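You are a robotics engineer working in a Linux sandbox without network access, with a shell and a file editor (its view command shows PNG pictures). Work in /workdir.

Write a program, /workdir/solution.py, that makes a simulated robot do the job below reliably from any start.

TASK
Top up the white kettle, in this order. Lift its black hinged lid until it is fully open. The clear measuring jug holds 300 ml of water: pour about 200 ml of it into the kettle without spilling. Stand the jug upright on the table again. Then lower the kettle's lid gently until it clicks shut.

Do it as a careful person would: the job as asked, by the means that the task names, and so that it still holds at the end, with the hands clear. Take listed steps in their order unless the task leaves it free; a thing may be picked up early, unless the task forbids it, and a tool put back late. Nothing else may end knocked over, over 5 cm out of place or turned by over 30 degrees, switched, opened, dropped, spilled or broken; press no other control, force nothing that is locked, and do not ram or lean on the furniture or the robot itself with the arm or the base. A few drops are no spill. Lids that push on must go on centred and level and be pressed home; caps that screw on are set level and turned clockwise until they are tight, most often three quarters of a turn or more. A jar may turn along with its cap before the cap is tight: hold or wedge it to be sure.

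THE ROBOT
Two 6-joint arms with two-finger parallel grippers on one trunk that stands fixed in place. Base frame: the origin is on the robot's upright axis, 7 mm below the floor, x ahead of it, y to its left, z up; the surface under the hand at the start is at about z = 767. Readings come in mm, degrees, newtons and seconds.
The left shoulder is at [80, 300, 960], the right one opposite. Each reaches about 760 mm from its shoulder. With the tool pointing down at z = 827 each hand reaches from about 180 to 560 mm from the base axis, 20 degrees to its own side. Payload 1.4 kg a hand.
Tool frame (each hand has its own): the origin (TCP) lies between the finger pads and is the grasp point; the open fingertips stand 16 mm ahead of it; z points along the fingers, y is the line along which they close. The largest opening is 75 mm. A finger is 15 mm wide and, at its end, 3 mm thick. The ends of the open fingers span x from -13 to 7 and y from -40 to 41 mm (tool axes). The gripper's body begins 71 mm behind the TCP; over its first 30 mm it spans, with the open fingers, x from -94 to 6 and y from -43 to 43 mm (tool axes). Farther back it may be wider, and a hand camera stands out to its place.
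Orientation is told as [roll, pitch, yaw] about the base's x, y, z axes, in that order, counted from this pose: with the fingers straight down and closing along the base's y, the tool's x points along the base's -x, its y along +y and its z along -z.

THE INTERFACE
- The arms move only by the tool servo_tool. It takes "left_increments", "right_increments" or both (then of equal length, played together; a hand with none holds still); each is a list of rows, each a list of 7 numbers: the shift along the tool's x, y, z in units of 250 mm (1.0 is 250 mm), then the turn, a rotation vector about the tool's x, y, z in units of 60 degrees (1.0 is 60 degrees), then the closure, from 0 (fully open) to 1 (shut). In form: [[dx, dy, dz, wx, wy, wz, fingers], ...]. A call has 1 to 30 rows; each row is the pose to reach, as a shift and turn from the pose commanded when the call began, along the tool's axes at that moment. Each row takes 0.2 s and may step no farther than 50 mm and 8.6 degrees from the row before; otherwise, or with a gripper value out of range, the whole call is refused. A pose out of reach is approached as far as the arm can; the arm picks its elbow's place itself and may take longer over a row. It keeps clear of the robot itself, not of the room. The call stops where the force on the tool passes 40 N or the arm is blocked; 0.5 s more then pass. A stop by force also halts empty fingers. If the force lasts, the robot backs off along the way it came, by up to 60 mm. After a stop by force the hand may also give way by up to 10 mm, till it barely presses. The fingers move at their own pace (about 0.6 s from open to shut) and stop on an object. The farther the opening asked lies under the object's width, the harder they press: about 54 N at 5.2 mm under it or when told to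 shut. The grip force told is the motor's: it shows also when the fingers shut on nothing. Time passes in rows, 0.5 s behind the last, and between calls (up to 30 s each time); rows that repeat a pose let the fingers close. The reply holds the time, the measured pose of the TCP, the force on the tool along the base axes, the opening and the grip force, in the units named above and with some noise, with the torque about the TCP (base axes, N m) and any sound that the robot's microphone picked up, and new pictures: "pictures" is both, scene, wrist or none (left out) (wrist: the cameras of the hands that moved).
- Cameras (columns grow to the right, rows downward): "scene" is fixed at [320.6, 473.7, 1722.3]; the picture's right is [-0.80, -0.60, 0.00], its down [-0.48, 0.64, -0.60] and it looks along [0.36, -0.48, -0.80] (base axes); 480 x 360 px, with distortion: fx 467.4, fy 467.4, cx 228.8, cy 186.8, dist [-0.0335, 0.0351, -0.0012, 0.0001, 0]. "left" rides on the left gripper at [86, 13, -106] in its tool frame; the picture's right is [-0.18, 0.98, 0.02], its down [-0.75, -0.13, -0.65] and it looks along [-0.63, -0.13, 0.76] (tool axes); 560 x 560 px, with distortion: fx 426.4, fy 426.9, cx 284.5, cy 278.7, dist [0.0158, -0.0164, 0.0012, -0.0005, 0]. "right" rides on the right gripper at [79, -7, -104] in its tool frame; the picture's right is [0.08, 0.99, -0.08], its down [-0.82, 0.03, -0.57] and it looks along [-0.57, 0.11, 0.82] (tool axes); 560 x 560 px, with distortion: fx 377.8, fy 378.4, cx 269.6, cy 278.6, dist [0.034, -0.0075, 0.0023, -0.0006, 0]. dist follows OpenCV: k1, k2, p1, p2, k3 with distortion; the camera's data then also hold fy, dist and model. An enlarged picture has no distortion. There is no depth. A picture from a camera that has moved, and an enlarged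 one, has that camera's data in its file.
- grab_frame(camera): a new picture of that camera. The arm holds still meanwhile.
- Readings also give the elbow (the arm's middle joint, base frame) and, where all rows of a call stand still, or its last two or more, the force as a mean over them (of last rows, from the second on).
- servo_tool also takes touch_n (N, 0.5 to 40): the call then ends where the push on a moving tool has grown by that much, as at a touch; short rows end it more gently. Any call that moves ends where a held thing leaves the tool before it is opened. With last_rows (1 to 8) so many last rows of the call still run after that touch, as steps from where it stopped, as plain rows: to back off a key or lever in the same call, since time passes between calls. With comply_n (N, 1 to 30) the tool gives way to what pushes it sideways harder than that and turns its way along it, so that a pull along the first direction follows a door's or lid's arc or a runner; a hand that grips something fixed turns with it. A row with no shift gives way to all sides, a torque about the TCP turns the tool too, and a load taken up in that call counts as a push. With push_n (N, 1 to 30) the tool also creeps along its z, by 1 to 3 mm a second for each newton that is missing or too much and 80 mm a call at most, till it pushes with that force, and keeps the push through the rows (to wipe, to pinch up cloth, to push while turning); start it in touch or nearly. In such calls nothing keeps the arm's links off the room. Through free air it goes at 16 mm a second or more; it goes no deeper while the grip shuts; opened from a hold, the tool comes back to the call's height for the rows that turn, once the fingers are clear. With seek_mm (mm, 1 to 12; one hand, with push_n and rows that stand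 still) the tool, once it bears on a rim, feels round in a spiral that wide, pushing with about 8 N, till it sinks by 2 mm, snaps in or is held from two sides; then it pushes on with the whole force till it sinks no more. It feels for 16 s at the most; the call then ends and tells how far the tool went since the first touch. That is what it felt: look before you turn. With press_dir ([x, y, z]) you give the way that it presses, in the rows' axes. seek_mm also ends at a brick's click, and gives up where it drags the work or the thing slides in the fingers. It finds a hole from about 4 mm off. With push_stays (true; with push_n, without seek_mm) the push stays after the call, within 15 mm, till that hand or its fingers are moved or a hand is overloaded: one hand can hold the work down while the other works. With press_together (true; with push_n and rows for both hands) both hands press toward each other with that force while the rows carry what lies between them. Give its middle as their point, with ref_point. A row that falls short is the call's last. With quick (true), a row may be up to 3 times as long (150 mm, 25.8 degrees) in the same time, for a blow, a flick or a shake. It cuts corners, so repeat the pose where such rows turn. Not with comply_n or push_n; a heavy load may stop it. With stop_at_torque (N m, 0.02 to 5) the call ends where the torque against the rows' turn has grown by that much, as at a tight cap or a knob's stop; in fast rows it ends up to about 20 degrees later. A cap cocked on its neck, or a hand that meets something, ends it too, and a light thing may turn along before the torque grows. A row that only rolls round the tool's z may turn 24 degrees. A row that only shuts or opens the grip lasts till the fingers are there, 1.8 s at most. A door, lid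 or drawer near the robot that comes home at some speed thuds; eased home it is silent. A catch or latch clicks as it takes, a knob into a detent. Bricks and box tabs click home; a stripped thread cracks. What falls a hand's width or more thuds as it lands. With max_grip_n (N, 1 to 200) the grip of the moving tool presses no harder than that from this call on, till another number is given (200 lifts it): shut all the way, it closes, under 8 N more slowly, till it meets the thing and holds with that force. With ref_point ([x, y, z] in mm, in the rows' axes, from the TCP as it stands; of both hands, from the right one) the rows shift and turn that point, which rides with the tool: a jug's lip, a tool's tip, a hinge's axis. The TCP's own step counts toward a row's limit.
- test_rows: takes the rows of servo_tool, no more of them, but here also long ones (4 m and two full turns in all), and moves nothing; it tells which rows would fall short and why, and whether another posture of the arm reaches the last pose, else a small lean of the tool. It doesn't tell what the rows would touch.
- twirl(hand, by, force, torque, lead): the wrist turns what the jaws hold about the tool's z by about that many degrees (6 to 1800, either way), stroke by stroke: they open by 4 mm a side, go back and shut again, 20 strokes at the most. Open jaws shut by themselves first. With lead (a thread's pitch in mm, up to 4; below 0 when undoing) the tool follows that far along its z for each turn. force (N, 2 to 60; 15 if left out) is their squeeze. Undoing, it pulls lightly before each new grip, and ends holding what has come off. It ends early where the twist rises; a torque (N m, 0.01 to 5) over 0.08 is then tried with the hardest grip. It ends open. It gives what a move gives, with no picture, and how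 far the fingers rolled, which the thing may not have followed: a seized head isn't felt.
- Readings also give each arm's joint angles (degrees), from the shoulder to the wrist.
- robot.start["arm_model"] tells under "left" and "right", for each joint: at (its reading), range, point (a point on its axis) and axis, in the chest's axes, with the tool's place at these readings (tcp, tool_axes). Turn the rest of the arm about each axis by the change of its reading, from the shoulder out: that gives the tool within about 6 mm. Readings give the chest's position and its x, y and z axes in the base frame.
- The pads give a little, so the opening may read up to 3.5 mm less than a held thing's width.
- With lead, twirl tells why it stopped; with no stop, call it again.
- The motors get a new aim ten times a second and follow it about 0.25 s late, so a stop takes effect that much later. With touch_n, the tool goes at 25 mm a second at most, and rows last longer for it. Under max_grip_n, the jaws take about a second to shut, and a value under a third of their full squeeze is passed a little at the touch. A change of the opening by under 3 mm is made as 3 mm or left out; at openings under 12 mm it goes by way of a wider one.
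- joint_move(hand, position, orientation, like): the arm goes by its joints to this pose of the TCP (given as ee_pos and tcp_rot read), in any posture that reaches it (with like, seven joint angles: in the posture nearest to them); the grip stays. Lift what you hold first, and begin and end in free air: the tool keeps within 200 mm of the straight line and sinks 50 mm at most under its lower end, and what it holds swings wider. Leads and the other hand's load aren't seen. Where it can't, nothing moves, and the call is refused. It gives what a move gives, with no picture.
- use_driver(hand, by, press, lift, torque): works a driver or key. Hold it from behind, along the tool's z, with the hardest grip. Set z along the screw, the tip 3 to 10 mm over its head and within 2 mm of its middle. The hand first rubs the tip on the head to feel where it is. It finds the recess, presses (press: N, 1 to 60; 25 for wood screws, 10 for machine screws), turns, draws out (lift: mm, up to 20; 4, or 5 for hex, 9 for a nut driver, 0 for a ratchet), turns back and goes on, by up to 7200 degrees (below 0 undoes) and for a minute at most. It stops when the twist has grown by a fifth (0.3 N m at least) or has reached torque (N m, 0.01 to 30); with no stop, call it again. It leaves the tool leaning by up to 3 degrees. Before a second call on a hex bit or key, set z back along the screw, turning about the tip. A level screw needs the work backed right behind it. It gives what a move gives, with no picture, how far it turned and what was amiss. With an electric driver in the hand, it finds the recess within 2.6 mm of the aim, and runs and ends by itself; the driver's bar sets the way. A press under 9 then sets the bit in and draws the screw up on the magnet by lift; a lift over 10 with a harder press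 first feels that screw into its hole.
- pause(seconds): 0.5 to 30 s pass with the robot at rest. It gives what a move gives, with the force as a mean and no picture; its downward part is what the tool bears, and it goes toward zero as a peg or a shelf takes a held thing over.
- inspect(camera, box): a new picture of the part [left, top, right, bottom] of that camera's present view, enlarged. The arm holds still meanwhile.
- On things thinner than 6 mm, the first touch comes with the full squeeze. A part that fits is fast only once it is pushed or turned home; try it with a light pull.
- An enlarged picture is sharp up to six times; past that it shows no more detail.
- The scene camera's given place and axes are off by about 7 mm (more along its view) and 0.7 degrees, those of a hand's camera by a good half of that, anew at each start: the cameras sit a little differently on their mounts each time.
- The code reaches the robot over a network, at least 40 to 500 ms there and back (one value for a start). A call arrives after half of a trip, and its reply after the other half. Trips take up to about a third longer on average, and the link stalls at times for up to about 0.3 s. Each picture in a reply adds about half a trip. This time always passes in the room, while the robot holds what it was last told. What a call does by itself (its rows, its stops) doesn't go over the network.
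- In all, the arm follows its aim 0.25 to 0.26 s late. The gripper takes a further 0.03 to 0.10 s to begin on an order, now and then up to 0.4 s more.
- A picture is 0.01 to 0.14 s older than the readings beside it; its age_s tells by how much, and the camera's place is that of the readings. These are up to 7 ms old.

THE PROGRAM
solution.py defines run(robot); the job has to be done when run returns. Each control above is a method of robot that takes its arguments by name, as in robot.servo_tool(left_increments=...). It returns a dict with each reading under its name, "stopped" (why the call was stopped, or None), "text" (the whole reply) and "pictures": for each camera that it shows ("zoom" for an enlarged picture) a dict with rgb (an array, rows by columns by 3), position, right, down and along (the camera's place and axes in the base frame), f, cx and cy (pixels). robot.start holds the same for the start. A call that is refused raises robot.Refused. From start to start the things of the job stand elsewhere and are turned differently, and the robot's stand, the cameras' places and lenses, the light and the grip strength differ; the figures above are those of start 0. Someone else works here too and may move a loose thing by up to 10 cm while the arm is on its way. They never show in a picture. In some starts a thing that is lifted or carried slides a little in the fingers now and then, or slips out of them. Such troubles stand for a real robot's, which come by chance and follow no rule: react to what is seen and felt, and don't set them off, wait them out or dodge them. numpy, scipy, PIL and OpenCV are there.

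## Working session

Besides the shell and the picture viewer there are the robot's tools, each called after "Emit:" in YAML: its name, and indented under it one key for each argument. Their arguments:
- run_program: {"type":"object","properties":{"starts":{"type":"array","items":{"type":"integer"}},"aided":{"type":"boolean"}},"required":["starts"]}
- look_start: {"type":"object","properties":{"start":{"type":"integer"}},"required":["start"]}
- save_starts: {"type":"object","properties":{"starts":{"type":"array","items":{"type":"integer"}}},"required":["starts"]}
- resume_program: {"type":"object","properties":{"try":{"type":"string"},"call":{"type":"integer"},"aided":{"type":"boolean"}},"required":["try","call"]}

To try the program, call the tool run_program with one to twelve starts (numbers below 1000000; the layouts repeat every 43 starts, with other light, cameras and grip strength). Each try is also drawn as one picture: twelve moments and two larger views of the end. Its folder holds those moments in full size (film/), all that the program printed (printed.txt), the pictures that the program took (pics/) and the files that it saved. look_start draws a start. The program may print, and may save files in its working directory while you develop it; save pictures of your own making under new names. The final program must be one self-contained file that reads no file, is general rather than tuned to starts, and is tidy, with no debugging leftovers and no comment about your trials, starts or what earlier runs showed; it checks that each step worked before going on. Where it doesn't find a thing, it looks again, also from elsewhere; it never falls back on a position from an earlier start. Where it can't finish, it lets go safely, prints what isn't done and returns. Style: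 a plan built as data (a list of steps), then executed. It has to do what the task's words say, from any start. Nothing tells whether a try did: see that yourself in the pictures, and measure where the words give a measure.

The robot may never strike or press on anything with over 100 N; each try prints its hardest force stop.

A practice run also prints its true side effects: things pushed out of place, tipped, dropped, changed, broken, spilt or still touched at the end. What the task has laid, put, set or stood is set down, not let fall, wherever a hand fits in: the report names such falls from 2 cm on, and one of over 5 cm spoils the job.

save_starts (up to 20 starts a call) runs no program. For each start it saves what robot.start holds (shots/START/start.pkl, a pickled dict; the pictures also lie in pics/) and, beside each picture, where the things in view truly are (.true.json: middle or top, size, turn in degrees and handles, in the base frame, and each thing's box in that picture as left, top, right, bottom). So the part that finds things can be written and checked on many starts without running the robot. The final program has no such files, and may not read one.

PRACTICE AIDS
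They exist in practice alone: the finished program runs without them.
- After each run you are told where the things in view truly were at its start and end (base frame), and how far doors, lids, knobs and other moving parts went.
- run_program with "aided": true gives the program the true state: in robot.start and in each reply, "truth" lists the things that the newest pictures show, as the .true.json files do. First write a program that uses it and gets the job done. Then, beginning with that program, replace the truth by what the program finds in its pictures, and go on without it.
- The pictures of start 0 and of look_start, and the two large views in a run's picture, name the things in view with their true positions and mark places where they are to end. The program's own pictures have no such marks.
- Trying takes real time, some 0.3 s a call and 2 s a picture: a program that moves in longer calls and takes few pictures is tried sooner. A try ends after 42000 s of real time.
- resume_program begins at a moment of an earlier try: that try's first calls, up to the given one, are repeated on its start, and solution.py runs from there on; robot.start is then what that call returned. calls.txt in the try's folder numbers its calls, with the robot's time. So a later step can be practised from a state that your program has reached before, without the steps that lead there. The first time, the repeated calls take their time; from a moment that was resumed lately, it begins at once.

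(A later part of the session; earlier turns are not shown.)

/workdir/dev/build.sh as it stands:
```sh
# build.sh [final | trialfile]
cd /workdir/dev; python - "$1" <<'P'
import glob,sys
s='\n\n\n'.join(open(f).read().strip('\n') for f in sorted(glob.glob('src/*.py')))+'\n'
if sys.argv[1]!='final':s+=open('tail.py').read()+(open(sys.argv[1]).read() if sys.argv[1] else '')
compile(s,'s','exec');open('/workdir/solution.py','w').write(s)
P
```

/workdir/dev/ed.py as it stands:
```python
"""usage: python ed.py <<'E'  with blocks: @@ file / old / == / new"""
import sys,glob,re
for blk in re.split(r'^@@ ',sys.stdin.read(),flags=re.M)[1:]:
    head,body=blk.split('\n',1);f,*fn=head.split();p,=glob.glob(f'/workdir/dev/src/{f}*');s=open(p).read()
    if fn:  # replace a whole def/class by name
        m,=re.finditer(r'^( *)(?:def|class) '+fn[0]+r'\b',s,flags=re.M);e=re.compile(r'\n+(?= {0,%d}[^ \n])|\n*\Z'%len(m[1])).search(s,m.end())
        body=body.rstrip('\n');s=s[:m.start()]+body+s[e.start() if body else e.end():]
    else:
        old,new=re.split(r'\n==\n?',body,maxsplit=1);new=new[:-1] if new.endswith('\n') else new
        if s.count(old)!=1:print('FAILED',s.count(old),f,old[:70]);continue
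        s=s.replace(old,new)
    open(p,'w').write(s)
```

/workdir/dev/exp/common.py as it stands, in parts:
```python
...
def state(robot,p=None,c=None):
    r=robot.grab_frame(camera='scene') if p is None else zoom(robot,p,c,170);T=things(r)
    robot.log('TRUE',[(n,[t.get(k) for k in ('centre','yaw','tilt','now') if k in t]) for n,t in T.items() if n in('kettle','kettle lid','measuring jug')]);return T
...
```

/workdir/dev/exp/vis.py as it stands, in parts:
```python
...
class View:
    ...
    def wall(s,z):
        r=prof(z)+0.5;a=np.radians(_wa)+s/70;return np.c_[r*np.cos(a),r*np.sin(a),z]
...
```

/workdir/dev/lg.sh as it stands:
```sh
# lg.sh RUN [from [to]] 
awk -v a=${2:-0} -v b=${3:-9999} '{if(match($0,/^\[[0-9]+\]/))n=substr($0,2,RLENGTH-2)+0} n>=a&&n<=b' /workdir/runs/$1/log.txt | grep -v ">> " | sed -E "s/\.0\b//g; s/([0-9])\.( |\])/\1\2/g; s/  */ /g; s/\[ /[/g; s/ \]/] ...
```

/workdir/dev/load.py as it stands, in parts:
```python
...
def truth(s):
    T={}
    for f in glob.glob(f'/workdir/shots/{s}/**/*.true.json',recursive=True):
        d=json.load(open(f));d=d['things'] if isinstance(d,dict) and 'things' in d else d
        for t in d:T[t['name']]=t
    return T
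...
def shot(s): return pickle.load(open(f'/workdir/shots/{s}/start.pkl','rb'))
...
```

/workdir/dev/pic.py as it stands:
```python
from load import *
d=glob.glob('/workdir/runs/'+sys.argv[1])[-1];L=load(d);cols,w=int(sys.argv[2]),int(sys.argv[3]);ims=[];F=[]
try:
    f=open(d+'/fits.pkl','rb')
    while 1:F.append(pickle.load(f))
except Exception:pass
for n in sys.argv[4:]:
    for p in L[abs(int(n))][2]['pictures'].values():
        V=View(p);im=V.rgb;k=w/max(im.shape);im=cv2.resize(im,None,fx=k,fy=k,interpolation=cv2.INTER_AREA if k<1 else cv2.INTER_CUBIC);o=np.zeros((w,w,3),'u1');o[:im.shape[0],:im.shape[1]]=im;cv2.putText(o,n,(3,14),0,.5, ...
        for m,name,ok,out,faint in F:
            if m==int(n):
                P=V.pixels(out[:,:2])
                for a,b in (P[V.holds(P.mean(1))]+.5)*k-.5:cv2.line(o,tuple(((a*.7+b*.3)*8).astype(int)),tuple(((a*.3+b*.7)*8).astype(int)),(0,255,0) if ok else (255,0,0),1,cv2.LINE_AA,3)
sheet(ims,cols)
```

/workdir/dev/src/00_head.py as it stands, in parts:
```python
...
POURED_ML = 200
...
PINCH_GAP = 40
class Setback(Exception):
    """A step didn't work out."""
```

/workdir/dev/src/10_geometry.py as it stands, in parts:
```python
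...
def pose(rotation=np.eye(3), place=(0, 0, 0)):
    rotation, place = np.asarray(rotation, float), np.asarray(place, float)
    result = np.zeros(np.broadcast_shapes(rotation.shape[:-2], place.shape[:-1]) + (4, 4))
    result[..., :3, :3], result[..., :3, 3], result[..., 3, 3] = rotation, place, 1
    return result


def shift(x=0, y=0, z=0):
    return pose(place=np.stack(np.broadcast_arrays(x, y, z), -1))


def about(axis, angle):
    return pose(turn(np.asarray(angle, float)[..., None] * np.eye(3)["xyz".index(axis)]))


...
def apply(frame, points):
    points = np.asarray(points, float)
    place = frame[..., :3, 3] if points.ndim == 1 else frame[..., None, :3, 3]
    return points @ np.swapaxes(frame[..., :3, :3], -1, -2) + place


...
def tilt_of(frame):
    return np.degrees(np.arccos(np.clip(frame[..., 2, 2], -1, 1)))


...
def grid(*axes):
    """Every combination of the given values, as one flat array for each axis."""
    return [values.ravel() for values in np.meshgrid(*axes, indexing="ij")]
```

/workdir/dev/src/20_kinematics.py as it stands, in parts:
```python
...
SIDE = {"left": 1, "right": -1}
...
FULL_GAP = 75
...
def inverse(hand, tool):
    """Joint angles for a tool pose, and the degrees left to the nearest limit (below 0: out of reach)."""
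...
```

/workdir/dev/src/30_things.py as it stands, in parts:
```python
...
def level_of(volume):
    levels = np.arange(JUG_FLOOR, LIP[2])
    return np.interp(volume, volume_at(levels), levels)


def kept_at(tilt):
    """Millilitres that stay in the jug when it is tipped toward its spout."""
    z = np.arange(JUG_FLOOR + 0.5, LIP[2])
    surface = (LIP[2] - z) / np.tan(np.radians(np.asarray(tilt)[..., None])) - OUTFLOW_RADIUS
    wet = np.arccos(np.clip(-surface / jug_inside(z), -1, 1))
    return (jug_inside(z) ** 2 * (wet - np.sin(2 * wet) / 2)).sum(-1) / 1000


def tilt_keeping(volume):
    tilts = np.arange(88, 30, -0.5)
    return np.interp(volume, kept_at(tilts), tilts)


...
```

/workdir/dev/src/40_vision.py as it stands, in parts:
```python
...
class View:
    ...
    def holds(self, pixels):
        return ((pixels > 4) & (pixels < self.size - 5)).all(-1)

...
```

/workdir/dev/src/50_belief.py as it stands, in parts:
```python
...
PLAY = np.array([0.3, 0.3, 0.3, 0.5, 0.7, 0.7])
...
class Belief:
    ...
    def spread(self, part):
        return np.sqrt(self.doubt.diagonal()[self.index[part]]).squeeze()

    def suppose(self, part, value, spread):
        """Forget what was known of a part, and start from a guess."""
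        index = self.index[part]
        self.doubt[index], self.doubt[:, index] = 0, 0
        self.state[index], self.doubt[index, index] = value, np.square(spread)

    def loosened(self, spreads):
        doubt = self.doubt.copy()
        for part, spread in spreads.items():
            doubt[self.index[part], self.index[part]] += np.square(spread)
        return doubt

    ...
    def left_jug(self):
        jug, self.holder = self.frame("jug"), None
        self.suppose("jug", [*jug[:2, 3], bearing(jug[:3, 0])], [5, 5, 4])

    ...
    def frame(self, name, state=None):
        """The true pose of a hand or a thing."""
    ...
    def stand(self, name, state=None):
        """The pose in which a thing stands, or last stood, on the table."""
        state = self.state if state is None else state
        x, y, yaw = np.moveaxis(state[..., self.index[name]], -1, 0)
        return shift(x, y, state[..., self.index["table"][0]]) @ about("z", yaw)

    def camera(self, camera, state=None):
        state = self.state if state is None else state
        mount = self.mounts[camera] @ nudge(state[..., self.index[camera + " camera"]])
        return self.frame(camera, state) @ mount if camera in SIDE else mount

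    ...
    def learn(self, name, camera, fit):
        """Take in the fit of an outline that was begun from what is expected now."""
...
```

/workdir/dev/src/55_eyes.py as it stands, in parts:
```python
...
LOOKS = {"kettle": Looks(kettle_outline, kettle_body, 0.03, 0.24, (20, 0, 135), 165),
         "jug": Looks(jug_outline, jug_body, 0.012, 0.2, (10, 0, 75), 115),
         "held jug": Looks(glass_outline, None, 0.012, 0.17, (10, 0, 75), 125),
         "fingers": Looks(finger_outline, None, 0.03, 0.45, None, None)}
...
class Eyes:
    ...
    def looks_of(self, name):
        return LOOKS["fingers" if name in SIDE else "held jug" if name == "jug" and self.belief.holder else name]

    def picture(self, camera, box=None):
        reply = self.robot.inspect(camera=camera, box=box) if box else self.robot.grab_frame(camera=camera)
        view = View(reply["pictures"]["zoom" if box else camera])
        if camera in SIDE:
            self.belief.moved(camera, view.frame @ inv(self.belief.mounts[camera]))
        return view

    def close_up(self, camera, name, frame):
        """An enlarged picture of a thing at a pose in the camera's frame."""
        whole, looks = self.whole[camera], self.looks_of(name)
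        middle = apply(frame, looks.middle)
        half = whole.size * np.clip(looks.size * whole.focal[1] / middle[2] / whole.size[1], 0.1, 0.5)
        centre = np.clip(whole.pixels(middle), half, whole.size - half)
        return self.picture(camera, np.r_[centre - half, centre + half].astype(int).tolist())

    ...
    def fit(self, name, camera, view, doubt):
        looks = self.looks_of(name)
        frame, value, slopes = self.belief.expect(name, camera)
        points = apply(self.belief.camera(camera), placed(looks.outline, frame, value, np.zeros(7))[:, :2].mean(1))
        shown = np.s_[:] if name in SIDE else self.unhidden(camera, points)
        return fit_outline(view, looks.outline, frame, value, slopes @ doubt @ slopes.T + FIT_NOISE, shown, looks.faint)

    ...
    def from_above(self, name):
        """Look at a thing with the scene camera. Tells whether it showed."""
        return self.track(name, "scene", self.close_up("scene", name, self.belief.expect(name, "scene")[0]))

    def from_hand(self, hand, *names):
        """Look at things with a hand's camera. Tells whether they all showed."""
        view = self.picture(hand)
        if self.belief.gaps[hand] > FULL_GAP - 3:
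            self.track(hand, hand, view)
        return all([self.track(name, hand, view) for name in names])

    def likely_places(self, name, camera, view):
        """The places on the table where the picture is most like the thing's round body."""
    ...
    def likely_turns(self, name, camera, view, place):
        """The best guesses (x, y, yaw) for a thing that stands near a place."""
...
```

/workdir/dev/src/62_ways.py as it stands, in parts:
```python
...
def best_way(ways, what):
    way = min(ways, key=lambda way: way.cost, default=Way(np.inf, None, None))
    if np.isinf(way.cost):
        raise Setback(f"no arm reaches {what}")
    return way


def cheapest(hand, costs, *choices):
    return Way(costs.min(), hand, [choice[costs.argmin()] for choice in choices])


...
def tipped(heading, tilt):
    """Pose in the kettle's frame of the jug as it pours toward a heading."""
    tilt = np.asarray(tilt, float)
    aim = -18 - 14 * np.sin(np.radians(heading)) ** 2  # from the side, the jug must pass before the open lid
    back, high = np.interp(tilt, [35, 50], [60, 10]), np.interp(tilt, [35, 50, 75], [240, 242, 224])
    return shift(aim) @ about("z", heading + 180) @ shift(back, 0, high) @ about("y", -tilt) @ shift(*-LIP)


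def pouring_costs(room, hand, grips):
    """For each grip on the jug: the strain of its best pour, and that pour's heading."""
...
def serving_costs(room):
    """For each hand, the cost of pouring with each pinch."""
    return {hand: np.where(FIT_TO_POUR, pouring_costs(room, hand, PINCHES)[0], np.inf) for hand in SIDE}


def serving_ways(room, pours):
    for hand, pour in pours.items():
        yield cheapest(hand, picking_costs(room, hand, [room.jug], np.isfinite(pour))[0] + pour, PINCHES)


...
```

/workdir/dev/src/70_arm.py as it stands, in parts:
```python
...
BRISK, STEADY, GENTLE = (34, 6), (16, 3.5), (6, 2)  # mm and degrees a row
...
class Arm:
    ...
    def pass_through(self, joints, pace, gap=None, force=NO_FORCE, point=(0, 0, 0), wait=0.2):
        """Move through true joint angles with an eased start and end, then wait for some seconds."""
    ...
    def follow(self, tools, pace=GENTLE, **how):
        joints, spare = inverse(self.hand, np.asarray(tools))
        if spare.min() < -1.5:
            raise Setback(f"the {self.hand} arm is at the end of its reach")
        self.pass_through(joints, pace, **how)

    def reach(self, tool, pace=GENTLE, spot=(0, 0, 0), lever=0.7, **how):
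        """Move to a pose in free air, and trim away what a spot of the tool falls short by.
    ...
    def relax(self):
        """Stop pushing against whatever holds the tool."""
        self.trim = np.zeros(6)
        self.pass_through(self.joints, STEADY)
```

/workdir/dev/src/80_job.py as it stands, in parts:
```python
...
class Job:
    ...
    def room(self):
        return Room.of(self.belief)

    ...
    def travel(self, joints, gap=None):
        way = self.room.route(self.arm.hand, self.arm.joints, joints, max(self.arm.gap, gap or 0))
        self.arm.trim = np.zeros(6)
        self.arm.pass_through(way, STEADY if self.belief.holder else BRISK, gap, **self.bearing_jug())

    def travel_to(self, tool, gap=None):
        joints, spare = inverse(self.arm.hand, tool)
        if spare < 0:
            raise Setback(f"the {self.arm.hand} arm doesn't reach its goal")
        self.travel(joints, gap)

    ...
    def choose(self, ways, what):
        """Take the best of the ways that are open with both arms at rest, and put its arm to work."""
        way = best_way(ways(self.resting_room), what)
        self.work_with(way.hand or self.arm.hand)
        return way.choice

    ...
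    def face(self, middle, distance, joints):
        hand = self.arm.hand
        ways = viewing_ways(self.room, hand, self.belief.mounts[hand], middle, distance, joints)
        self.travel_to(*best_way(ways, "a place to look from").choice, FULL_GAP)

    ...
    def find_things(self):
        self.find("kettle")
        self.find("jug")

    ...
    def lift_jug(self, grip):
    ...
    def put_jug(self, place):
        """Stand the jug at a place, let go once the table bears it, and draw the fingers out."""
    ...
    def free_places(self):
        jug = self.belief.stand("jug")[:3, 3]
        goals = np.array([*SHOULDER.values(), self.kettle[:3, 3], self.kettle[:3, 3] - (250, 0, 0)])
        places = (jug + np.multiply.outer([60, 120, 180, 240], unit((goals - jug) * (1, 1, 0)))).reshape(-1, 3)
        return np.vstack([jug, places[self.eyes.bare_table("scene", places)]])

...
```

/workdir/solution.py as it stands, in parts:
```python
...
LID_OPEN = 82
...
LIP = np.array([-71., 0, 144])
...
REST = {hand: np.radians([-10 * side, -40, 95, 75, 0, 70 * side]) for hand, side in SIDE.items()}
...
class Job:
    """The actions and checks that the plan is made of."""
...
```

```bash
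cd /workdir/dev && python - <<'E'
from load import *
print(sorted({truth(s)['kettle lid']['now'] for s in range(60)}), [k for k in shot(3)])
print(shot(3).get('text','')[:300])
E
python ed.py <<'E'
@@ 00
from itertools import product

==

@@ 30
OUTFLOW_RADIUS = 57
==
OUTFLOW_RADIUS = 67  # a little short of the lip, for the water stands that much higher while it runs
@@ 80
EMPTY_JUG_N = 4.6
==
EMPTY_JUG_N = 1.7
@@ 50
"level": [1.5],
==
"level": [4],
@@ 55 track
    def track(self, name, camera, view):
        """Fit a thing where it is expected, or as if it had shifted a little. Tells whether it showed."""
        belief, doubts = self.belief, [self.belief.doubt]
        held = name == "jug" and belief.holder
        if held == camera:
            doubts.append(belief.loosened({"hold": SLIDE}))
        elif not held and name not in SIDE:
            doubts.append(belief.loosened({name: [12, 12, 8]}))
        fits = [self.fit(name, camera, view, doubt) for doubt in doubts]
        best = int(fits[-1].score > 1.1 * fits[0].score + 6)
        if fits[best].match < self.looks_of(name).enough or fits[best].score < 15:
            return False
        belief.doubt = doubts[best]
        belief.learn(name, camera, fits[best])
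        return True

    def settle(self, name, camera, view, part, guesses, spread):
        """Suppose that one of some guesses at a part with which a thing fits best. Tells its score."""
        def score(guess):
            self.belief.suppose(part, guess, spread)
            return self.fit(name, camera, view, self.belief.doubt).score

        return score(max(guesses, key=score))
@@ 55 search
    def search(self, name, camera):
        """Look for a thing anywhere in a camera's view. Tells whether it was found."""
        belief, before = self.belief, (self.belief.state.copy(), self.belief.doubt.copy())
        for place in self.likely_places(name, camera, self.picture(camera)):
            view = self.close_up(camera, name, inv(belief.camera(camera)) @ place)
            score = self.settle(name, camera, view, name, self.likely_turns(name, camera, view, place), [12, 12, 6])
            if name == "kettle":
                score = self.settle(name, camera, view, "lid", LID_GUESSES, 4)
            if score > 30 and self.track(name, camera, view):
                return True
        belief.state, belief.doubt = before
        return False
@@ 55
None, None)}
==
None, None)}
SLIDE = [8, 8, 8, 6, 6, 6]  # so far the jug may slide and swivel in the fingers
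LID_GUESSES = np.linspace(1, LID_OPEN, 7)
@@ 62
def twisting_ways(room):
==
def standing_ways(room, hand, places):
    """Poses, near to where it stood, in which the carried jug can be stood."""
    place, yaw = grid(np.arange(len(places)), np.arange(-60, 61, 10))
    jugs = pose(room.jug[:3, :3], places[place]) @ about("z", yaw)
    strain = room.strain(hand, shift(z=[0, 42]) @ jugs[:, None] @ inv(room.hold), PINCH_GAP, "table")
    yield cheapest(hand, strain + norm(places[place] - room.jug[:3, 3], axis=1) / 12 + abs(yaw) / 10, jugs)


def twisting_ways(room):
@@ 80 look_at
    def look_at(self, name, joints):
        """Look at the whole of a thing, with the arm not far from some joint angles."""
        self.face(apply(self.belief.frame(name), LOOKS[name].middle), 2.3 * LOOKS[name].size, joints)
        self.eyes.from_above(name)
        self.watch(name)

    def gauge(self, name, part, guesses):
        """Measure the lid's angle or the water's level afresh."""
        hand = self.arm.hand
        self.face(apply(self.belief.frame(name), LOOKS[name].middle), 2.3 * LOOKS[name].size, self.arm.joints)
        view = self.eyes.picture(hand)
        self.eyes.settle(name, hand, view, part, guesses, 4)
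        if not self.eyes.track(name, hand, view):
            raise Setback(f"the {name} doesn't show where it stood")
        self.eyes.from_above(name)
        return self.belief[part]
@@ 80 watch_held_jug
    def watch_held_jug(self):
        """Measure how the jug sits in the fingers."""
        if not self.has_jug:
            raise Setback("the jug isn't in the fingers")
        self.belief.doubt = self.belief.loosened({"hold": 0.5, self.arm.hand + " play": PLAY / 2})
        seen = self.eyes.from_hand(self.arm.hand, "jug")
        if not seen:
            self.belief.doubt = self.belief.loosened({"hold": SLIDE})
        if not (self.eyes.from_above("jug") or seen):
            raise Setback("the jug doesn't show in the hand")
@@ 80
        if not 0.8 < self.belief.gaps[self.arm.hand] < 16:
==
        if not self.has_jug:
@@ 80
    def bearing_jug(self, water=None):
==
    @property
    def has_jug(self):
        return self.belief.holder and 0.8 < self.belief.gaps[self.arm.hand] < 16

    def bearing_jug(self, water=None):
@@ 80
        jug = self.belief.frame("jug")[:3, 3]
        goals
==
        jug = self.belief.stand("jug")[:3, 3]
        goals
@@ 80
    # ---- the jug
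==
    def lid_is_open(self):
        return self.gauge("kettle", "lid", LID_GUESSES) > LID_OPEN - 6

    def lid_is_down(self):
        return self.gauge("kettle", "lid", LID_GUESSES) < 12

    def lid_is_shut(self):
        return self.gauge("kettle", "lid", LID_GUESSES) < (6 if "click" in self.arm.sounds else 1.2)

    def kettle_is_back(self):
        return abs(self.twisted) < 15

    # ---- the jug
@@ 80
        if abs(self.twisted) > 12:
==
        if not self.kettle_is_back():
@@ 80 take_jug
    def take_jug(self):
        self.lift_jug(*self.choose(lambda room: serving_ways(room, serving_costs(room)), "the jug"))
        self.water_at_first = self.water_at_first or self.water

    def pour(self):
        """Tip the jug as far as leaves the right amount in it, and in one go, since a trickle runs down its wall."""
        def tool(tilt):
            return self.kettle @ tipped(heading, tilt) @ inv(self.room.hold)

        hand = self.arm.hand
        costs, headings = pouring_costs(self.room, hand, inv(self.room.hold)[None])
        heading, = best_way([cheapest(hand, costs, headings)], "the kettle's mouth").choice
        dry, last = tilt_keeping(self.water) - 9, tilt_keeping(self.water_at_first - POURED_ML)
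        self.travel_to(tool(35))
        self.watch_held_jug()
        self.watch_kettle_from_above()
        self.arm.follow(tool(np.linspace(35, dry, 5)), STEADY, **self.bearing_jug())
        self.eyes.from_hand(hand, "kettle")
        self.watch_held_jug()
        self.arm.reach(tool(dry), spot=apply(self.room.hold, LIP), lever=3, **self.bearing_jug())
        tilts = np.linspace(dry, last, 8)
        self.arm.follow(tool(tilts), (9, 2.5), wait=2, **self.bearing_jug(np.minimum(kept_at(tilts), self.water)))
        self.belief.suppose("level", level_of(min(kept_at(tilt_of(self.belief.frame("jug"))), self.water)), 3)
        self.arm.follow(tool(np.linspace(last, 35, 6)), (24, 5), **self.bearing_jug())

    def stand_jug(self):
        self.put_jug(*best_way(standing_ways(self.room, self.arm.hand, self.free_places()), "the table").choice)

    def enough_is_poured(self):
        """See that the jug stands upright, and read from it how much has gone."""
        self.gauge("jug", "level", self.belief["level"] + np.array([0, -6, 6]))
        return self.water_at_first is not None and self.water_at_first - self.water > POURED_ML - 25

    # ---- after a setback

    def let_go(self):
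        """Put down what is held, and draw the hand back."""
        if self.has_jug:
            self.stand_jug()
        else:
            if self.belief.holder:
                self.belief.left_jug()
            self.arm.relax()
            self.arm.grip(max(self.arm.gap, PINCH_GAP))
            self.arm.rise(45)
        self.rest()

    def recover(self):
        self.let_go()
        self.find_things()
@@ 80
    def look_at(self, name, joints):
==
    def watch_kettle_from_above(self):
        if not self.eyes.from_above("kettle"):
            raise Setback("the kettle doesn't show where it stood")

    def look_at(self, name, joints):
@@ 80
        self.arm.follow(shift(z=40) @ self.arm.tool, STEADY)
==
        self.arm.rise(40)
@@ 80
        self.arm.follow(shift(z=46) @ self.arm.tool, (10, 2))
==
        self.arm.rise(46)
@@ 80 rest
    def rest(self):
        if not self.hands_are_clear():
            self.travel(REST[self.arm.hand], FULL_GAP)

    def hands_are_clear(self):
        return all(norm(arm.joints - REST[hand]) < 0.2 for hand, arm in self.arms.items())
@@ 70
    def grip(self, gap):
==
    def rise(self, height, **how):
        """Go straight up, as far as the arm can."""
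        tools = shift(z=np.linspace(0, height, 10)) @ self.tool
        joints, spare = inverse(self.hand, tools)
        self.pass_through(joints[np.minimum.accumulate(spare) >= min(spare[0], 0)], (10, 2), **how)

    def grip(self, gap):
E
cat > src/90_plan.py <<'E'
# ---------------------------------------------------------------- the plan

Step = namedtuple("Step", "what actions check")
PLAN = [
    Step("raise the arms", [Job.raise_arms], Job.hands_are_clear),
    Step("find the kettle and the jug", [Job.find_things], Job.things_are_found),
    Step("lift the lid", [Job.turn_kettle, Job.lift_lid], Job.lid_is_open),
    Step("pour, and stand the jug", [Job.bring_jug, Job.take_jug, Job.pour, Job.stand_jug], Job.enough_is_poured),
    Step("lower the lid", [Job.lower_lid], Job.lid_is_down),
    Step("click the lid shut", [Job.press_lid], Job.lid_is_shut),
    Step("leave the kettle turned as it was", [Job.turn_kettle_back], Job.kettle_is_back),
    Step("take the hands clear", [Job.rest], Job.hands_are_clear),
]
TRIES = 4


def carry_out(job, step, troubles):
    """Do a step until its check holds. Tells whether it does."""
    for attempt in range(TRIES):
        try:
            if attempt:
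                job.recover()
                if step.check(job):
                    return True
            for action in step.actions:
                action(job)
            if step.check(job):
                return True
            print(f"{step.what}: the check doesn't hold yet")
        except troubles as trouble:
            print(f"{step.what}: {trouble}")
    return False


def run(robot):
    job, troubles = Job(robot), (Setback, robot.Refused)
    for number, step in enumerate(PLAN):
        if not carry_out(job, step, troubles):
            try:
                job.let_go()
            except troubles as trouble:
                print(f"let go: {trouble}")
            print("Not done:", "; ".join(step.what for step in PLAN[number:]))
            return
    print(f"Done: poured {job.water_at_first - job.water:.0f} of {job.water_at_first:.0f} ml.")
E
python ed.py <<'E'
@@ 80
    def watch(self, name):
==
    def things_are_found(self):
        return max(self.belief.spread(name)[2] for name in ("kettle", "jug")) < 6

    def watch(self, name):
E
python - <<'E'
from load import *
for t in (57,59,62,63,67,70,72,73,76,78):print(t,round(float(kept_at(t))),end='; ')
E
head -12 src/00_head.py; bash build.sh
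```

```text
[-0.0] ['stopped', 'text', 'time_s', 'left_ee_pos', 'left_tcp_rot', 'left_ft_force', 'left_torque', 'left_finger_gap', 'left_finger_force', 'left_joint angles', 'left_elbow', 'right_ee_pos', 'right_tcp_rot', 'right_ft_force', 'right_torque', 'right_finger_gap', 'right_finger_force', 'right_joint angles', 'right_elbow', 'chest position', 'chest axes', 'pictures', 'arm_model']
time_s: 0.0
left_ee_pos: [397.8, 298.8, 884.6]
left_tcp_rot: [0.3, -0.2, -0.6]
left_ft_force: [0.0, 0.0, -0.8]
left_torque: [0.0, -0.02, 0.02]
left_finger_gap: 75.0
left_finger_force: 0.0
left_joint angles: [0.4, 26.8, 0.0, 93.3, 59.7, 90.3, -0.2]
left_elbow: [199.0, 298.9, 1196.1]
right_ee_pos: [39
57 337; 59 294; 62 233; 63 214; 67 144; 70 99; 72 73; 73 61; 76 30; 78 15; """Top up the kettle: lift its lid, pour 200 ml from the jug, put the jug back, shut the lid.

Lengths are in mm. Angles are in degrees, except joint angles, which are in radians.
A pose is a 4 x 4 matrix; most functions also take stacks of them.
"""
from collections import namedtuple

import cv2
import numpy as np
from numpy.linalg import inv, norm
from scipy.spatial.transform import Rotation
```

Emit:
run_program:
  starts: [2,3,4,5]
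  aided: true

```text
start 2: the program ran to its end; ended at 350 s after 195 calls; force stops 0; side effects: none; picture: runs/021_start2/film.png
truly, at the start (base frame, mm): kettle lid middle [574.0, 27.0, 966.0], turned to -0.0 degrees (shut 0.0, open 82.0); measuring jug middle [515.0, -191.0, 839.0], turned 174.0 degrees; kettle middle [599.0, 15.0, 865.0], turned -23.0 degrees; tea table top top [744.0, -523.0, 767.0], turned -5.0 degrees; microfibre cloth middle [649.0, -476.0, 770.0], its own corners [[499.0, -292.0, 771.0], [468.0, -614.0, 772.0], [789.0, -651.0, 770.0], [820.0, -329.0, 770.0]], 100% lying open; kettle base middle [789.0, 279.0, 778.0], turned -118.0 degrees
truly, at the end (base frame, mm): kettle lid middle [574.0, 27.0, 969.0], turned to 2.9 degrees (shut 0.0, open 82.0); measuring jug middle [545.0, -148.0, 839.0], turned 136.0 degrees; kettle middle [600.0, 15.0, 865.0], turned -23.0 degrees; tea table top top [744.0, -523.0, 767.0], turned -5.0 degrees
truly, parts that move: kettle lid turns from 0 (shut) to 82 (open) degrees: -0 at the start, -0 to 82 on the way, 2.9 at the end; spray bottle trigger turns from 0 (shut) to 20 (open) degrees: -0 at the start, -0 to -0 on the way, -0 at the end; kettle switch turns from 0 (shut) to 14 (open) degrees: 0 at the start, 0 to 0 on the way, 0 at the end
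pour, and stand the jug: the jug doesn't show where it stood
pour, and stand the jug: the check doesn't hold yet
click the lid shut: the kettle doesn't show where it stood
click the lid shut: the kettle doesn't show where it stood
Done: poured 200 of 287 ml.

start 3: the program ran to its end; ended at 180 s after 77 calls; force stops 0; side effects: jug is still touched; picture: runs/021_start3/film.png
truly, at the start (base frame, mm): kettle lid middle [595.0, 100.0, 960.0], turned to -0.0 degrees (shut 0.0, open 82.0); measuring jug middle [463.0, -69.0, 834.0], turned -173.0 degrees; kettle middle [610.0, 76.0, 859.0], turned -57.0 degrees; microfibre cloth middle [340.0, -450.0, 764.0], its own corners [[332.0, -214.0, 765.0], [112.0, -451.0, 766.0], [345.0, -675.0, 764.0], [565.0, -438.0, 764.0]], 100% lying open; kettle switch middle [541.0, 4.0, 783.0], turned to -0.0 degrees (shut 0.0, open 14.0); spray bottle middle [797.0, -272.0, 896.0], turned -176.0 degrees
truly, at the end (base frame, mm): kettle lid middle [622.0, 58.0, 1017.0], turned to 81.9 degrees (shut 0.0, open 82.0); measuring jug middle [709.0, 240.0, 994.0], turned 43.0 degrees; kettle middle [610.0, 76.0, 859.0], turned -57.0 degrees; kettle switch middle [542.0, 3.0, 783.0], turned to 0.0 degrees (shut 0.0, open 14.0); kettle base middle [911.0, 42.0, 773.0], turned -89.0 degrees
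truly, parts that move: kettle lid turns from 0 (shut) to 82 (open) degrees: -0 at the start, -0 to 82 on the way, 81.9 at the end; kettle switch turns from 0 (shut) to 14 (open) degrees: -0 at the start, -0 to -0 on the way, 0 at the end; spray bottle trigger turns from 0 (shut) to 20 (open) degrees: -0 at the start, -0 to -0 on the way, -0 at the end
pour, and stand the jug: the left arm finds no free way
pour, and stand the jug: the left arm finds no free way
pour, and stand the jug: the left arm finds no free way
pour, and stand the jug: the left arm finds no free way
let go: the left arm finds no free way
Not done: pour, and stand the jug; lower the lid; click the lid shut; leave the kettle turned as it was; take the hands clear

start 4: the program ran to its end; ended at 182 s after 74 calls; force stops 0; side effects: jug is still touched; picture: runs/021_start4/film.png
truly, at the start (base frame, mm): kettle lid middle [481.0, 244.0, 959.0], turned to -0.0 degrees (shut 0.0, open 82.0); measuring jug middle [528.0, -30.0, 833.0], turned 149.0 degrees; kettle middle [484.0, 216.0, 859.0], turned -82.0 degrees; kettle switch middle [392.0, 179.0, 783.0], turned to -0.0 degrees (shut 0.0, open 14.0); microfibre cloth middle [697.0, -420.0, 764.0], its own corners [[517.0, -266.0, 764.0], [544.0, -589.0, 766.0], [867.0, -568.0, 764.0], [839.0, -245.0, 764.0]], 100% lying open
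truly, at the end (base frame, mm): kettle lid middle [488.0, 194.0, 1017.0], turned to 82.0 degrees (shut 0.0, open 82.0); measuring jug middle [424.0, 417.0, 998.0], turned 127.0 degrees; kettle middle [484.0, 216.0, 859.0], turned -82.0 degrees; kettle switch middle [392.0, 179.0, 783.0], turned to 0.0 degrees (shut 0.0, open 14.0); kettle base middle [770.0, 353.0, 772.0], turned -36.0 degrees
truly, parts that move: kettle lid turns from 0 (shut) to 82 (open) degrees: -0 at the start, -0 to 82 on the way, 82 at the end; kettle switch turns from 0 (shut) to 14 (open) degrees: -0 at the start, -0 to -0 on the way, 0 at the end; spray bottle trigger turns from 0 (shut) to 20 (open) degrees: -0 at the start, -0 to -0 on the way, -0 at the end
pour, and stand the jug: the left arm finds no free way
pour, and stand the jug: the left arm finds no free way
pour, and stand the jug: the left arm finds no free way
pour, and stand the jug: the left arm finds no free way
let go: the left arm finds no free way
Not done: pour, and stand the jug; lower the lid; click the lid shut; leave the kettle turned as it was; take the hands clear

start 5: the program ran to its end; ended at 335 s after 169 calls; force stops 0; side effects: none; picture: runs/021_start5/film.png
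truly, at the start (base frame, mm): kettle lid middle [497.0, 306.0, 952.0], turned to -0.0 degrees (shut 0.0, open 82.0); measuring jug middle [535.0, -26.0, 826.0], turned 167.0 degrees; kettle middle [490.0, 279.0, 851.0], turned -105.0 degrees; tea table top top [801.0, -481.0, 754.0], turned 4.0 degrees; kettle switch middle [390.0, 280.0, 775.0], turned to -0.0 degrees (shut 0.0, open 14.0); microfibre cloth middle [699.0, -449.0, 756.0], its own corners [[522.0, -292.0, 757.0], [543.0, -615.0, 758.0], [866.0, -600.0, 757.0], [845.0, -277.0, 756.0]], 100% lying open; kettle base middle [698.0, 301.0, 765.0], turned -123.0 degrees
truly, at the end (base frame, mm): kettle lid middle [483.0, 248.0, 1010.0], turned to 82.0 degrees (shut 0.0, open 82.0); measuring jug middle [544.0, -36.0, 826.0], turned 179.0 degrees; kettle middle [488.0, 269.0, 851.0], turned -104.0 degrees; tea table top top [801.0, -481.0, 754.0], turned 4.0 degrees; kettle switch middle [389.0, 269.0, 775.0], turned to 0.0 degrees (shut 0.0, open 14.0)
truly, parts that move: kettle lid turns from 0 (shut) to 82 (open) degrees: -0 at the start, -0 to 82 on the way, 82 at the end; kettle switch turns from 0 (shut) to 14 (open) degrees: -0 at the start, -0 to -0 on the way, 0 at the end; spray bottle trigger turns from 0 (shut) to 20 (open) degrees: -0 at the start, -0 to -0 on the way, -0 at the end
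lift the lid: the check doesn't hold yet
lift the lid: the kettle doesn't show where it stood
pour, and stand the jug: the left arm finds no free way
pour, and stand the jug: the left arm finds no free way
pour, and stand the jug: the left arm finds no free way
pour, and stand the jug: the left arm finds no free way
Not done: pour, and stand the jug; lower the lid; click the lid shut; leave the kettle turned as it was; take the hands clear
```

```bash
cd /workdir/dev && W=150 bash lg.sh 021_start2 | grep -v "^[0-9]* [lr] " 
```

```text
2 << raise_arms cpu0 k [570 27 767] -23 m [530 -193 767] 174 lid 0 tab 762
4 K scene ok .59/151 .59/152 [-2.4 1.4 11.9 -1 -1.2 .2 -13] -> [572.6 16.4 336.2] 1.7
6 jug scene ok .50/105 .50/106 [.6 .4 .4 .4 .3 -1 -2.5] -> [529.1 -202.1 173] 40.2
6 << find_things cpu6 k [570 27 767] -23 m [530 -193 767] 174 lid 0 tab 762.4
6 WAY the K .4 None []
6 << turn_K cpu0 k [570 27 767] -23 m [530 -193 767] 174 lid 0 tab 762.4
6 WAY the lid .4 left [-15, 1, 35]
8 K scene ok .65/93 .65/93 [-.1 .2 .3 -.1 -.5 .3 -1.4] -> [570.5 19.1 336.4] .8
9 K left ok .41/92 .42/95 [-9.7 12 -12.5 1.7 2 -1.3 1] -> [573 19.9 336.3] 1.3
11 K left ok .32/49 .32/49 [.9 2 4.1 -.1 0 -.2 -.6] -> [574.6 19.9 336.3] 1.1
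16 << lift_lid cpu1 k [571 27 767] -23 m [530 -193 767] 174 lid 82 tab 764.9
18 K left ok .55/133 .55/133 [-2 0 1.1 -.8 -.1 -.1 -.4] -> [573.6 22.4 336] 81.6
19 K scene ok .59/82 .59/82 [1.2 -.8 -.1 .1 .2 .2 .8] -> [574.2 21.2 336.2] 82.2
19 << bring_jug cpu0 k [571 27 767] -23 m [530 -193 767] 174 lid 82 tab 764.9
19 WAY the jug 2.7 left [[(-115, 58, -1)]]
21 jug scene ok .46/40 .46/40 [-.1 -.1 -.2 .1 -.1 .1 0] -> [531.7 -200 173.1] 40.1
22 jug left ok .42/83 .42/81 [-4.3 .7 3.8 -.1 0 .5 0] -> [533.5 -201.9 173.2] 40.1
24 jug left NO .28/14 .24/13 [-2.4 -3.2 5.5 -.4 0 0 0] -> [533.5 -201.9 173.2] 40.1
24 !! take_jug Setback("the jug doesn't show where it stood")
24 << take_jug cpu1 k [571 27 767] -23 m [530 -193 767] 174 lid 82 tab 764.3
30 K scene ok .64/165 .63/165 [.4 -.9 -.1 -.2 -.3 .1 1.2] -> [576 19 336.2] 83.2
32 jug scene ok .52/110 .52/110 [.3 1.5 -.1 .3 .2 -.9 -.1] -> [533.6 -201 173.2] 40
32 << find_things cpu5 k [571 27 767] -23 m [530 -193 767] 174 lid 82 tab 763.7
32 << recover cpu5 k [571 27 767] -23 m [530 -193 767] 174 lid 82 tab 763.7
34 jug left ok .31/62 .31/62 [-1.3 -.9 1.9 0 -.1 .2 -4.7] -> [534.1 -201.2 173.2] 41.4
35 jug scene ok .48/41 .48/41 [.3 -.1 -.2 .1 -.1 0 -.5] -> [534 -201.1 173.2] 41.1
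37 WAY the jug 2.9 right [[(70, 15, 1)], array([534., -201., 133])]
39 jug scene ok .49/101 .49/100 [0 0 -.1 .2 .1 -.1 -.6] -> [534 -201 173.2] 40.8
40 jug right ok .38/76 .40/80 [-8.9 -15.1 16.1 -1.9 3 .5 .6] -> [530.8 -201.9 172.8] 41
42 jug right ok .43/53 .40/49 [1.3 -1.6 -1.5 .2 .4 .4 .8] -> [529.6 -202.6 172.8] 41.3
46 jug right ok .37/29 .37/29 [-1.4 1.1 1.6 .3 .6 0 0] -> [-1.3 1.1 1.2 .3 .5 0] tilt .5
47 jug scene ok .37/29 .46/69 [-1.5 1.2 1.6 .3 .6 .6 0] -> [-1.5 .9 1 .3 .7 -.4] tilt 1
49 jug right ok .45/33 .44/34 [.3 .3 .2 .2 -.1 -2.1 0] -> [-1.4 1.1 1.1 .5 .6 -1.8] tilt .9
50 jug scene ok .44/34 .44/65 [.4 .4 .2 .2 -.2 -2.6 0] -> [-1.5 1.1 1 .5 .6 -1.9] tilt 1.5
58 jug scene ok .37/58 .37/58 [.6 -4.5 -.2 -.1 .2 -.6 0] -> [535.2 -200.3 132.7] 41.3
59 jug right ok .43/82 .45/87 [2.8 -5.2 1.5 -1.2 .2 -.1 -.6] -> [534.5 -200.7 132.7] 41.1
59 << bring_jug cpu3 k [571 27 767] -23 m [537 -190 767] 134 lid 82 tab 762.6
59 WAY the jug .2 right [[(40, 45, -1)]]
61 jug scene ok .43/91 .43/91 [-.5 -.8 -.5 -.2 .1 .3 -.2] -> [534.7 -200.7 132.9] 41.1
62 jug right ok .37/73 .37/74 [-2.3 -2.1 .9 -.5 0 -.1 .1] -> [534.8 -200.8 132.9] 41.1
64 jug right ok .36/31 .37/31 [-.6 1.3 0 0 .6 0 0] -> [534.4 -200.8 132.8] 41.1
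68 jug right ok .36/31 .37/32 [1.8 -3 1.3 -1 -.4 4.1 0] -> [1.7 -2.8 1.1 -.9 -.4 4.1] tilt .9
69 jug scene ok .37/32 .36/47 [2.5 -3.3 1.4 -1 -.7 4.2 0] -> [2.3 -3.6 1 -.6 -.6 4.5] tilt .6
69 << take_jug cpu2 k [571 27 767] -23 m [540 -184 804] 140 1 lid 82 tab 762.7
69 WAY the kettle's mouth 0 right [-50]
72 jug right ok .36/29 .31/26 [.2 -1.9 -.5 -1.3 -.3 .5 0] -> [2.7 -4.9 .7 -1.6 -.8 4.9] tilt 35.3
73 jug scene ok .31/26 .38/47 [-4.2 -.5 .3 -.8 1.3 1.5 0] -> [3 -5.2 .7 -1.4 -.8 5.1] tilt 35.4
74 K scene ok .55/113 .55/113 [-.1 -.1 -.4 .1 .1 .5 -.3] -> [571.7 15.4 336] 83.1
77 jug right ok .28/23 .25/21 [-.7 -.8 1.4 .1 -.3 -.2 0] -> [2.7 -5.6 1.4 -1.3 -1 5] tilt 50.2
78 jug scene ok .25/21 .25/33 [-3.4 -2 1.1 -.3 1.5 .3 0] -> [2.9 -5.9 1.2 -1.5 -1.1 5] tilt 49.4
82 << pour cpu2 k [571 27 767] -23 m [506 189 888] 108 36 lid 82 tab 762.8
83 WAY the table 0 right [array([535., -201., 133])]
86 jug right ok .28/24 .30/27 [.4 -.5 .4 .3 -.1 0 0] -> [3.2 -6.3 1.4 -1.3 -1.1 5] tilt .5
87 jug scene ok .30/27 .34/45 [2.7 -4.4 .2 .4 0 1.1 0] -> [3.4 -6.5 1.3 -1.3 -1 4.9] tilt .7
93 << stand_jug cpu1 k [571 27 767] -23 m [551 -177 767] 136 lid 82 tab 763.3
95 jug right ok .40/77 .37/73 [9.2 -13.4 -1.1 -.3 .1 2.6 3.2] -> [550.1 -191.9 134.3] 19.6
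96 jug scene ok .46/95 .45/93 [2.2 .5 -.5 -.2 .2 .9 -.6] -> [548.5 -190.8 135] 19.2
102 K scene ok .62/161 .62/161 [-.6 -.6 -.6 .1 .3 .3 .5] -> [571.8 13.2 336.3] 82.5
104 jug scene ok .43/90 .43/91 [1.2 .3 -.4 -.2 .2 -2.7 -.3] -> [548.4 -190.9 135.4] 19
104 << find_things cpu5 k [571 27 767] -23 m [551 -177 767] 136 lid 82 tab 763.1
104 << recover cpu5 k [571 27 767] -23 m [551 -177 767] 136 lid 82 tab 763.1
106 jug right ok .40/80 .38/76 [1.6 -3.1 1.3 -.2 .2 .5 .8] -> [548.2 -190.7 135.4] 19.8
107 jug scene ok .42/87 .42/85 [0 .1 -.3 -.2 .2 -.1 -.7] -> [548.2 -190.7 135.4] 19.3
107 << bring_jug cpu0 k [571 27 767] -23 m [551 -177 767] 136 lid 82 tab 763.1
107 WAY the jug .2 right [[(40, 45, -1)]]
109 jug scene ok .44/92 .44/92 [-.2 0 -.3 -.2 .2 0 -.4] -> [548.2 -190.8 135.4] 19.1
110 jug right ok .37/72 .34/67 [-1.7 .1 -1.5 .1 .1 .4 .4] -> [548.2 -190.8 135.4] 19.2
112 jug right ok .36/32 .38/33 [-.2 1.3 -.1 .1 .1 -.1 0] -> [548.1 -190.9 135.4] 19.2
118 jug right NO .17/11 .21/12 [-2.2 -3.7 1 -1.5 -2.8 -4.4 0] -> [0 0 0 0 0 0] tilt .1
119 jug scene ok .21/12 .38/51 [-10 -6.7 .1 -.9 -4.4 -4.9 0] -> [2 -3.5 -3.9 .1 -.8 5.6] tilt .9
119 << take_jug cpu2 k [571 27 767] -23 m [553 -171 803] 142 1 lid 82 tab 763.3
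119 WAY the kettle's mouth 0 right [-50]
122 jug right ok .31/25 .21/19 [1.8 -4 4.3 -2.3 -.4 .3 0] -> [4.1 -7.4 .2 -1.9 -1.2 5.9] tilt 35
123 jug scene ok .21/19 .35/46 [8.2 -12.8 2.3 -.1 .7 3.3 0] -> [3.6 -7.2 .1 -2 -1.3 5.9] tilt 34.6
124 K scene ok .57/120 .57/120 [0 -.1 -.2 .1 .2 0 .2] -> [571.4 13.3 336.3] 82.7
127 jug right ok .36/29 .33/27 [.2 -.7 -.6 -1.4 -.2 -.2 0] -> [3.9 -7.7 -.2 -3 -1.5 5.7] tilt 60
128 jug scene ok .33/27 .23/35 [-1.7 .9 .4 -.6 .8 -.2 0] -> [4.1 -8 -.2 -2.8 -1.4 5.7] tilt 59.7
132 << pour cpu2 k [571 27 767] -23 m [502 189 893] 108 36 lid 82 tab 763.9
133 WAY the table 0 right [array([548., -191., 135])]
136 jug right NO .13/11 .21/14 [-.1 -.5 -1.1 -.4 -.6 -.5 0] -> [4.1 -8 -.2 -2.8 -1.4 5.7] tilt .5
137 jug scene ok .21/14 .32/42 [-3.8 -3.3 2.7 .2 -5.2 -5.6 0] -> [8.6 -19.7 -9.2 -6.9 -5.6 7] tilt 6
144 << stand_jug cpu1 k [571 27 767] -23 m [556 -158 767] 136 lid 82 tab 764
146 jug right ok .37/70 .38/74 [11.9 -17 -.8 0 -.1 .9 1.3] -> [553 -177.5 135.2] 16.7
147 jug scene ok .43/87 .44/90 [2.7 -1 -.5 -.1 .2 -.4 -.9] -> [551.9 -175.4 135] 16.1
147 WAY the lid .5 left [-15, 1, 35]
150 K scene ok .59/87 .58/86 [.1 .2 -.1 0 .1 -.2 .3] -> [571.2 11.1 336.1] 82.8
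151 K left ok .52/125 .52/125 [-1.6 -2.2 -1.2 -.3 0 -.7 -.5] -> [571.2 11.2 336] 82.7
153 K left ok .41/59 .41/61 [1.3 -1.5 .5 .1 0 .8 .6] -> [571.2 11.1 336.1] 82.8
159 << lower_lid cpu1 k [571 27 767] -23 m [556 -158 767] 136 lid 2.9 tab 764.2
161 K left ok .42/93 .41/93 [.4 5.4 -3 .2 0 -.2 2] -> [572.7 11.5 335.5] 3
162 K scene ok .63/136 .63/137 [-.7 -.8 .2 0 -.2 .4 .1] -> [571.9 11.1 335.8] 3.1
162 WAY the knob .6 left [0, 45]
164 K scene ok .60/110 .60/110 [-.3 -.1 .1 0 0 .2 .2] -> [571.8 11.1 335.9] 3.2
165 K left ok .41/81 .41/83 [-3.2 3.1 1 .5 1.3 -.3 -.6] -> [572.1 10.7 335.8] 2.9
167 K left NO .22/30 .24/31 [4.4 -1 5 -.2 -.2 -.1 0] -> [572.1 10.7 335.8] 2.9
167 !! press_lid Setback("the K doesn't show where it stood")
167 << press_lid cpu1 k [571 27 767] -23 m [556 -158 767] 136 lid 2.9 tab 765.1
173 K scene ok .60/158 .60/158 [-.9 .3 .3 -.1 -.4 -.1 -9.9] -> [571.8 10.6 335.9] 4.8
175 jug scene ok .44/87 .44/87 [.2 -.4 -.3 -.1 .2 2.5 -.4] -> [552.1 -175.6 134.5] 15.9
175 << find_things cpu6 k [571 27 767] -23 m [556 -158 767] 136 lid 2.9 tab 765
175 << recover cpu6 k [571 27 767] -23 m [556 -158 767] 136 lid 2.9 tab 765
177 K left ok .41/93 .41/92 [-.6 -.1 -2.1 0 0 -.6 2] -> [571.9 10.6 335.7] 2.9
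178 K scene ok .66/100 .66/100 [0 .1 .2 .1 0 .3 -.2] -> [571.9 10.6 335.9] 2.8
178 WAY the knob .6 left [0, 45]
180 K scene ok .61/113 .61/113 [-.1 0 0 .1 .2 .2 -.1] -> [571.9 10.6 335.9] 2.8
181 K left ok .42/85 .42/86 [-2 3.6 1.3 .5 1.1 -.2 -.2] -> [572.2 10.3 335.9] 2.7
183 K left NO .22/30 .22/30 [4.5 -.4 5.9 0 -.5 -.4 -1.2] -> [572.2 10.3 335.9] 2.7
183 !! press_lid Setback("the K doesn't show where it stood")
183 << press_lid cpu1 k [571 27 767] -23 m [556 -158 767] 136 lid 2.9 tab 766
189 K scene ok .60/158 .60/158 [.9 .7 .2 -.2 -.3 -.2 -10] -> [572.1 10.3 335.8] 4.7
191 jug scene ok .44/87 .43/86 [-.2 -.2 -.3 -.1 .2 2.5 -.2] -> [552.2 -176 134.5] 15.8
191 << find_things cpu6 k [571 27 767] -23 m [556 -158 767] 136 lid 2.9 tab 765.9
191 << recover cpu6 k [571 27 767] -23 m [556 -158 767] 136 lid 2.9 tab 765.9
193 K left ok .44/97 .42/95 [-2.7 .7 2.8 .2 .6 -.8 -.8] -> [571.8 10.6 335.5] .2
194 K scene ok .64/94 .64/95 [.1 -.1 .2 .2 .3 .5 .7] -> [571.9 10.5 335.8] .6
194 << turn_kettle_back cpu0 k [571 27 767] -23 m [556 -158 767] 136 lid 2.9 tab 766.3
```

```bash
cd /workdir/dev && W=150 bash lg.sh 021_start2 65 93 | grep "^[0-9]* [lr] "; python pic.py 021_start2 3 420 24 167 118 136 193 77
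```

```text
65 r [480 -185 884] [-.9 1.3 -1.7] [.2 0 .5 -.5 -.1 .1] g38.9
67 r [482 -184 925] [-.5 1.5 -1.7] [.2 .2 .1 0 0 -.5] g6.2
71 r [477 185 1051] [1.9 -3.2 3.6] [-.3 -.3 -.1 .3 .1 0] g5.9
75 r [495 120 1081] [1.4 -.3 -8.3] [0 .4 .4 .1 -.6 .3] g5.2
79 r [494 120 1081] [1.6 -1 -8.5] [-.1 .5 .4 .1 -.2 .2] g5.1
80 r [494 120 1081] [-.9 .8 -2.1] [.1 0 .3 -.3 0 -.2] g5.1
81 r [503 89 1095] [-1.8 -1.2 -3.1] [-.2 -.2 .1 1.5 .8 -.1] g5.1
82 r [475 185 1051] [-1.1 .9 7.2] [.1 -.3 -.6 .2 .1 0] g4.9
85 r [482 -183 922] [2.3 -1.4 1.2] [-.1 .2 -.7 .3 -.4 .2] g4.9
88 r [482 -184 898] [-.9 -1.5 -.4] [-.2 .1 -.1 .5 .1 -.2] g4.5
89 r [482 -184 876] [7.3 .3 12.9] [-.1 -1.1 -.8 -.3 .2 0] g4.5
90 r [482 -184 879] [6.5 -.3 8.9] [-.2 -.8 -.4 -.8 .1 0] g4.5
91 r [488 -184 888] [.9 0 2] [0 -.1 -.2 .1 0 .2] g4.5
93 r [490 -184 937] [-.4 -.8 -1.7] [-.1 .1 .1 -.1 -.1 .5] g39.6
```

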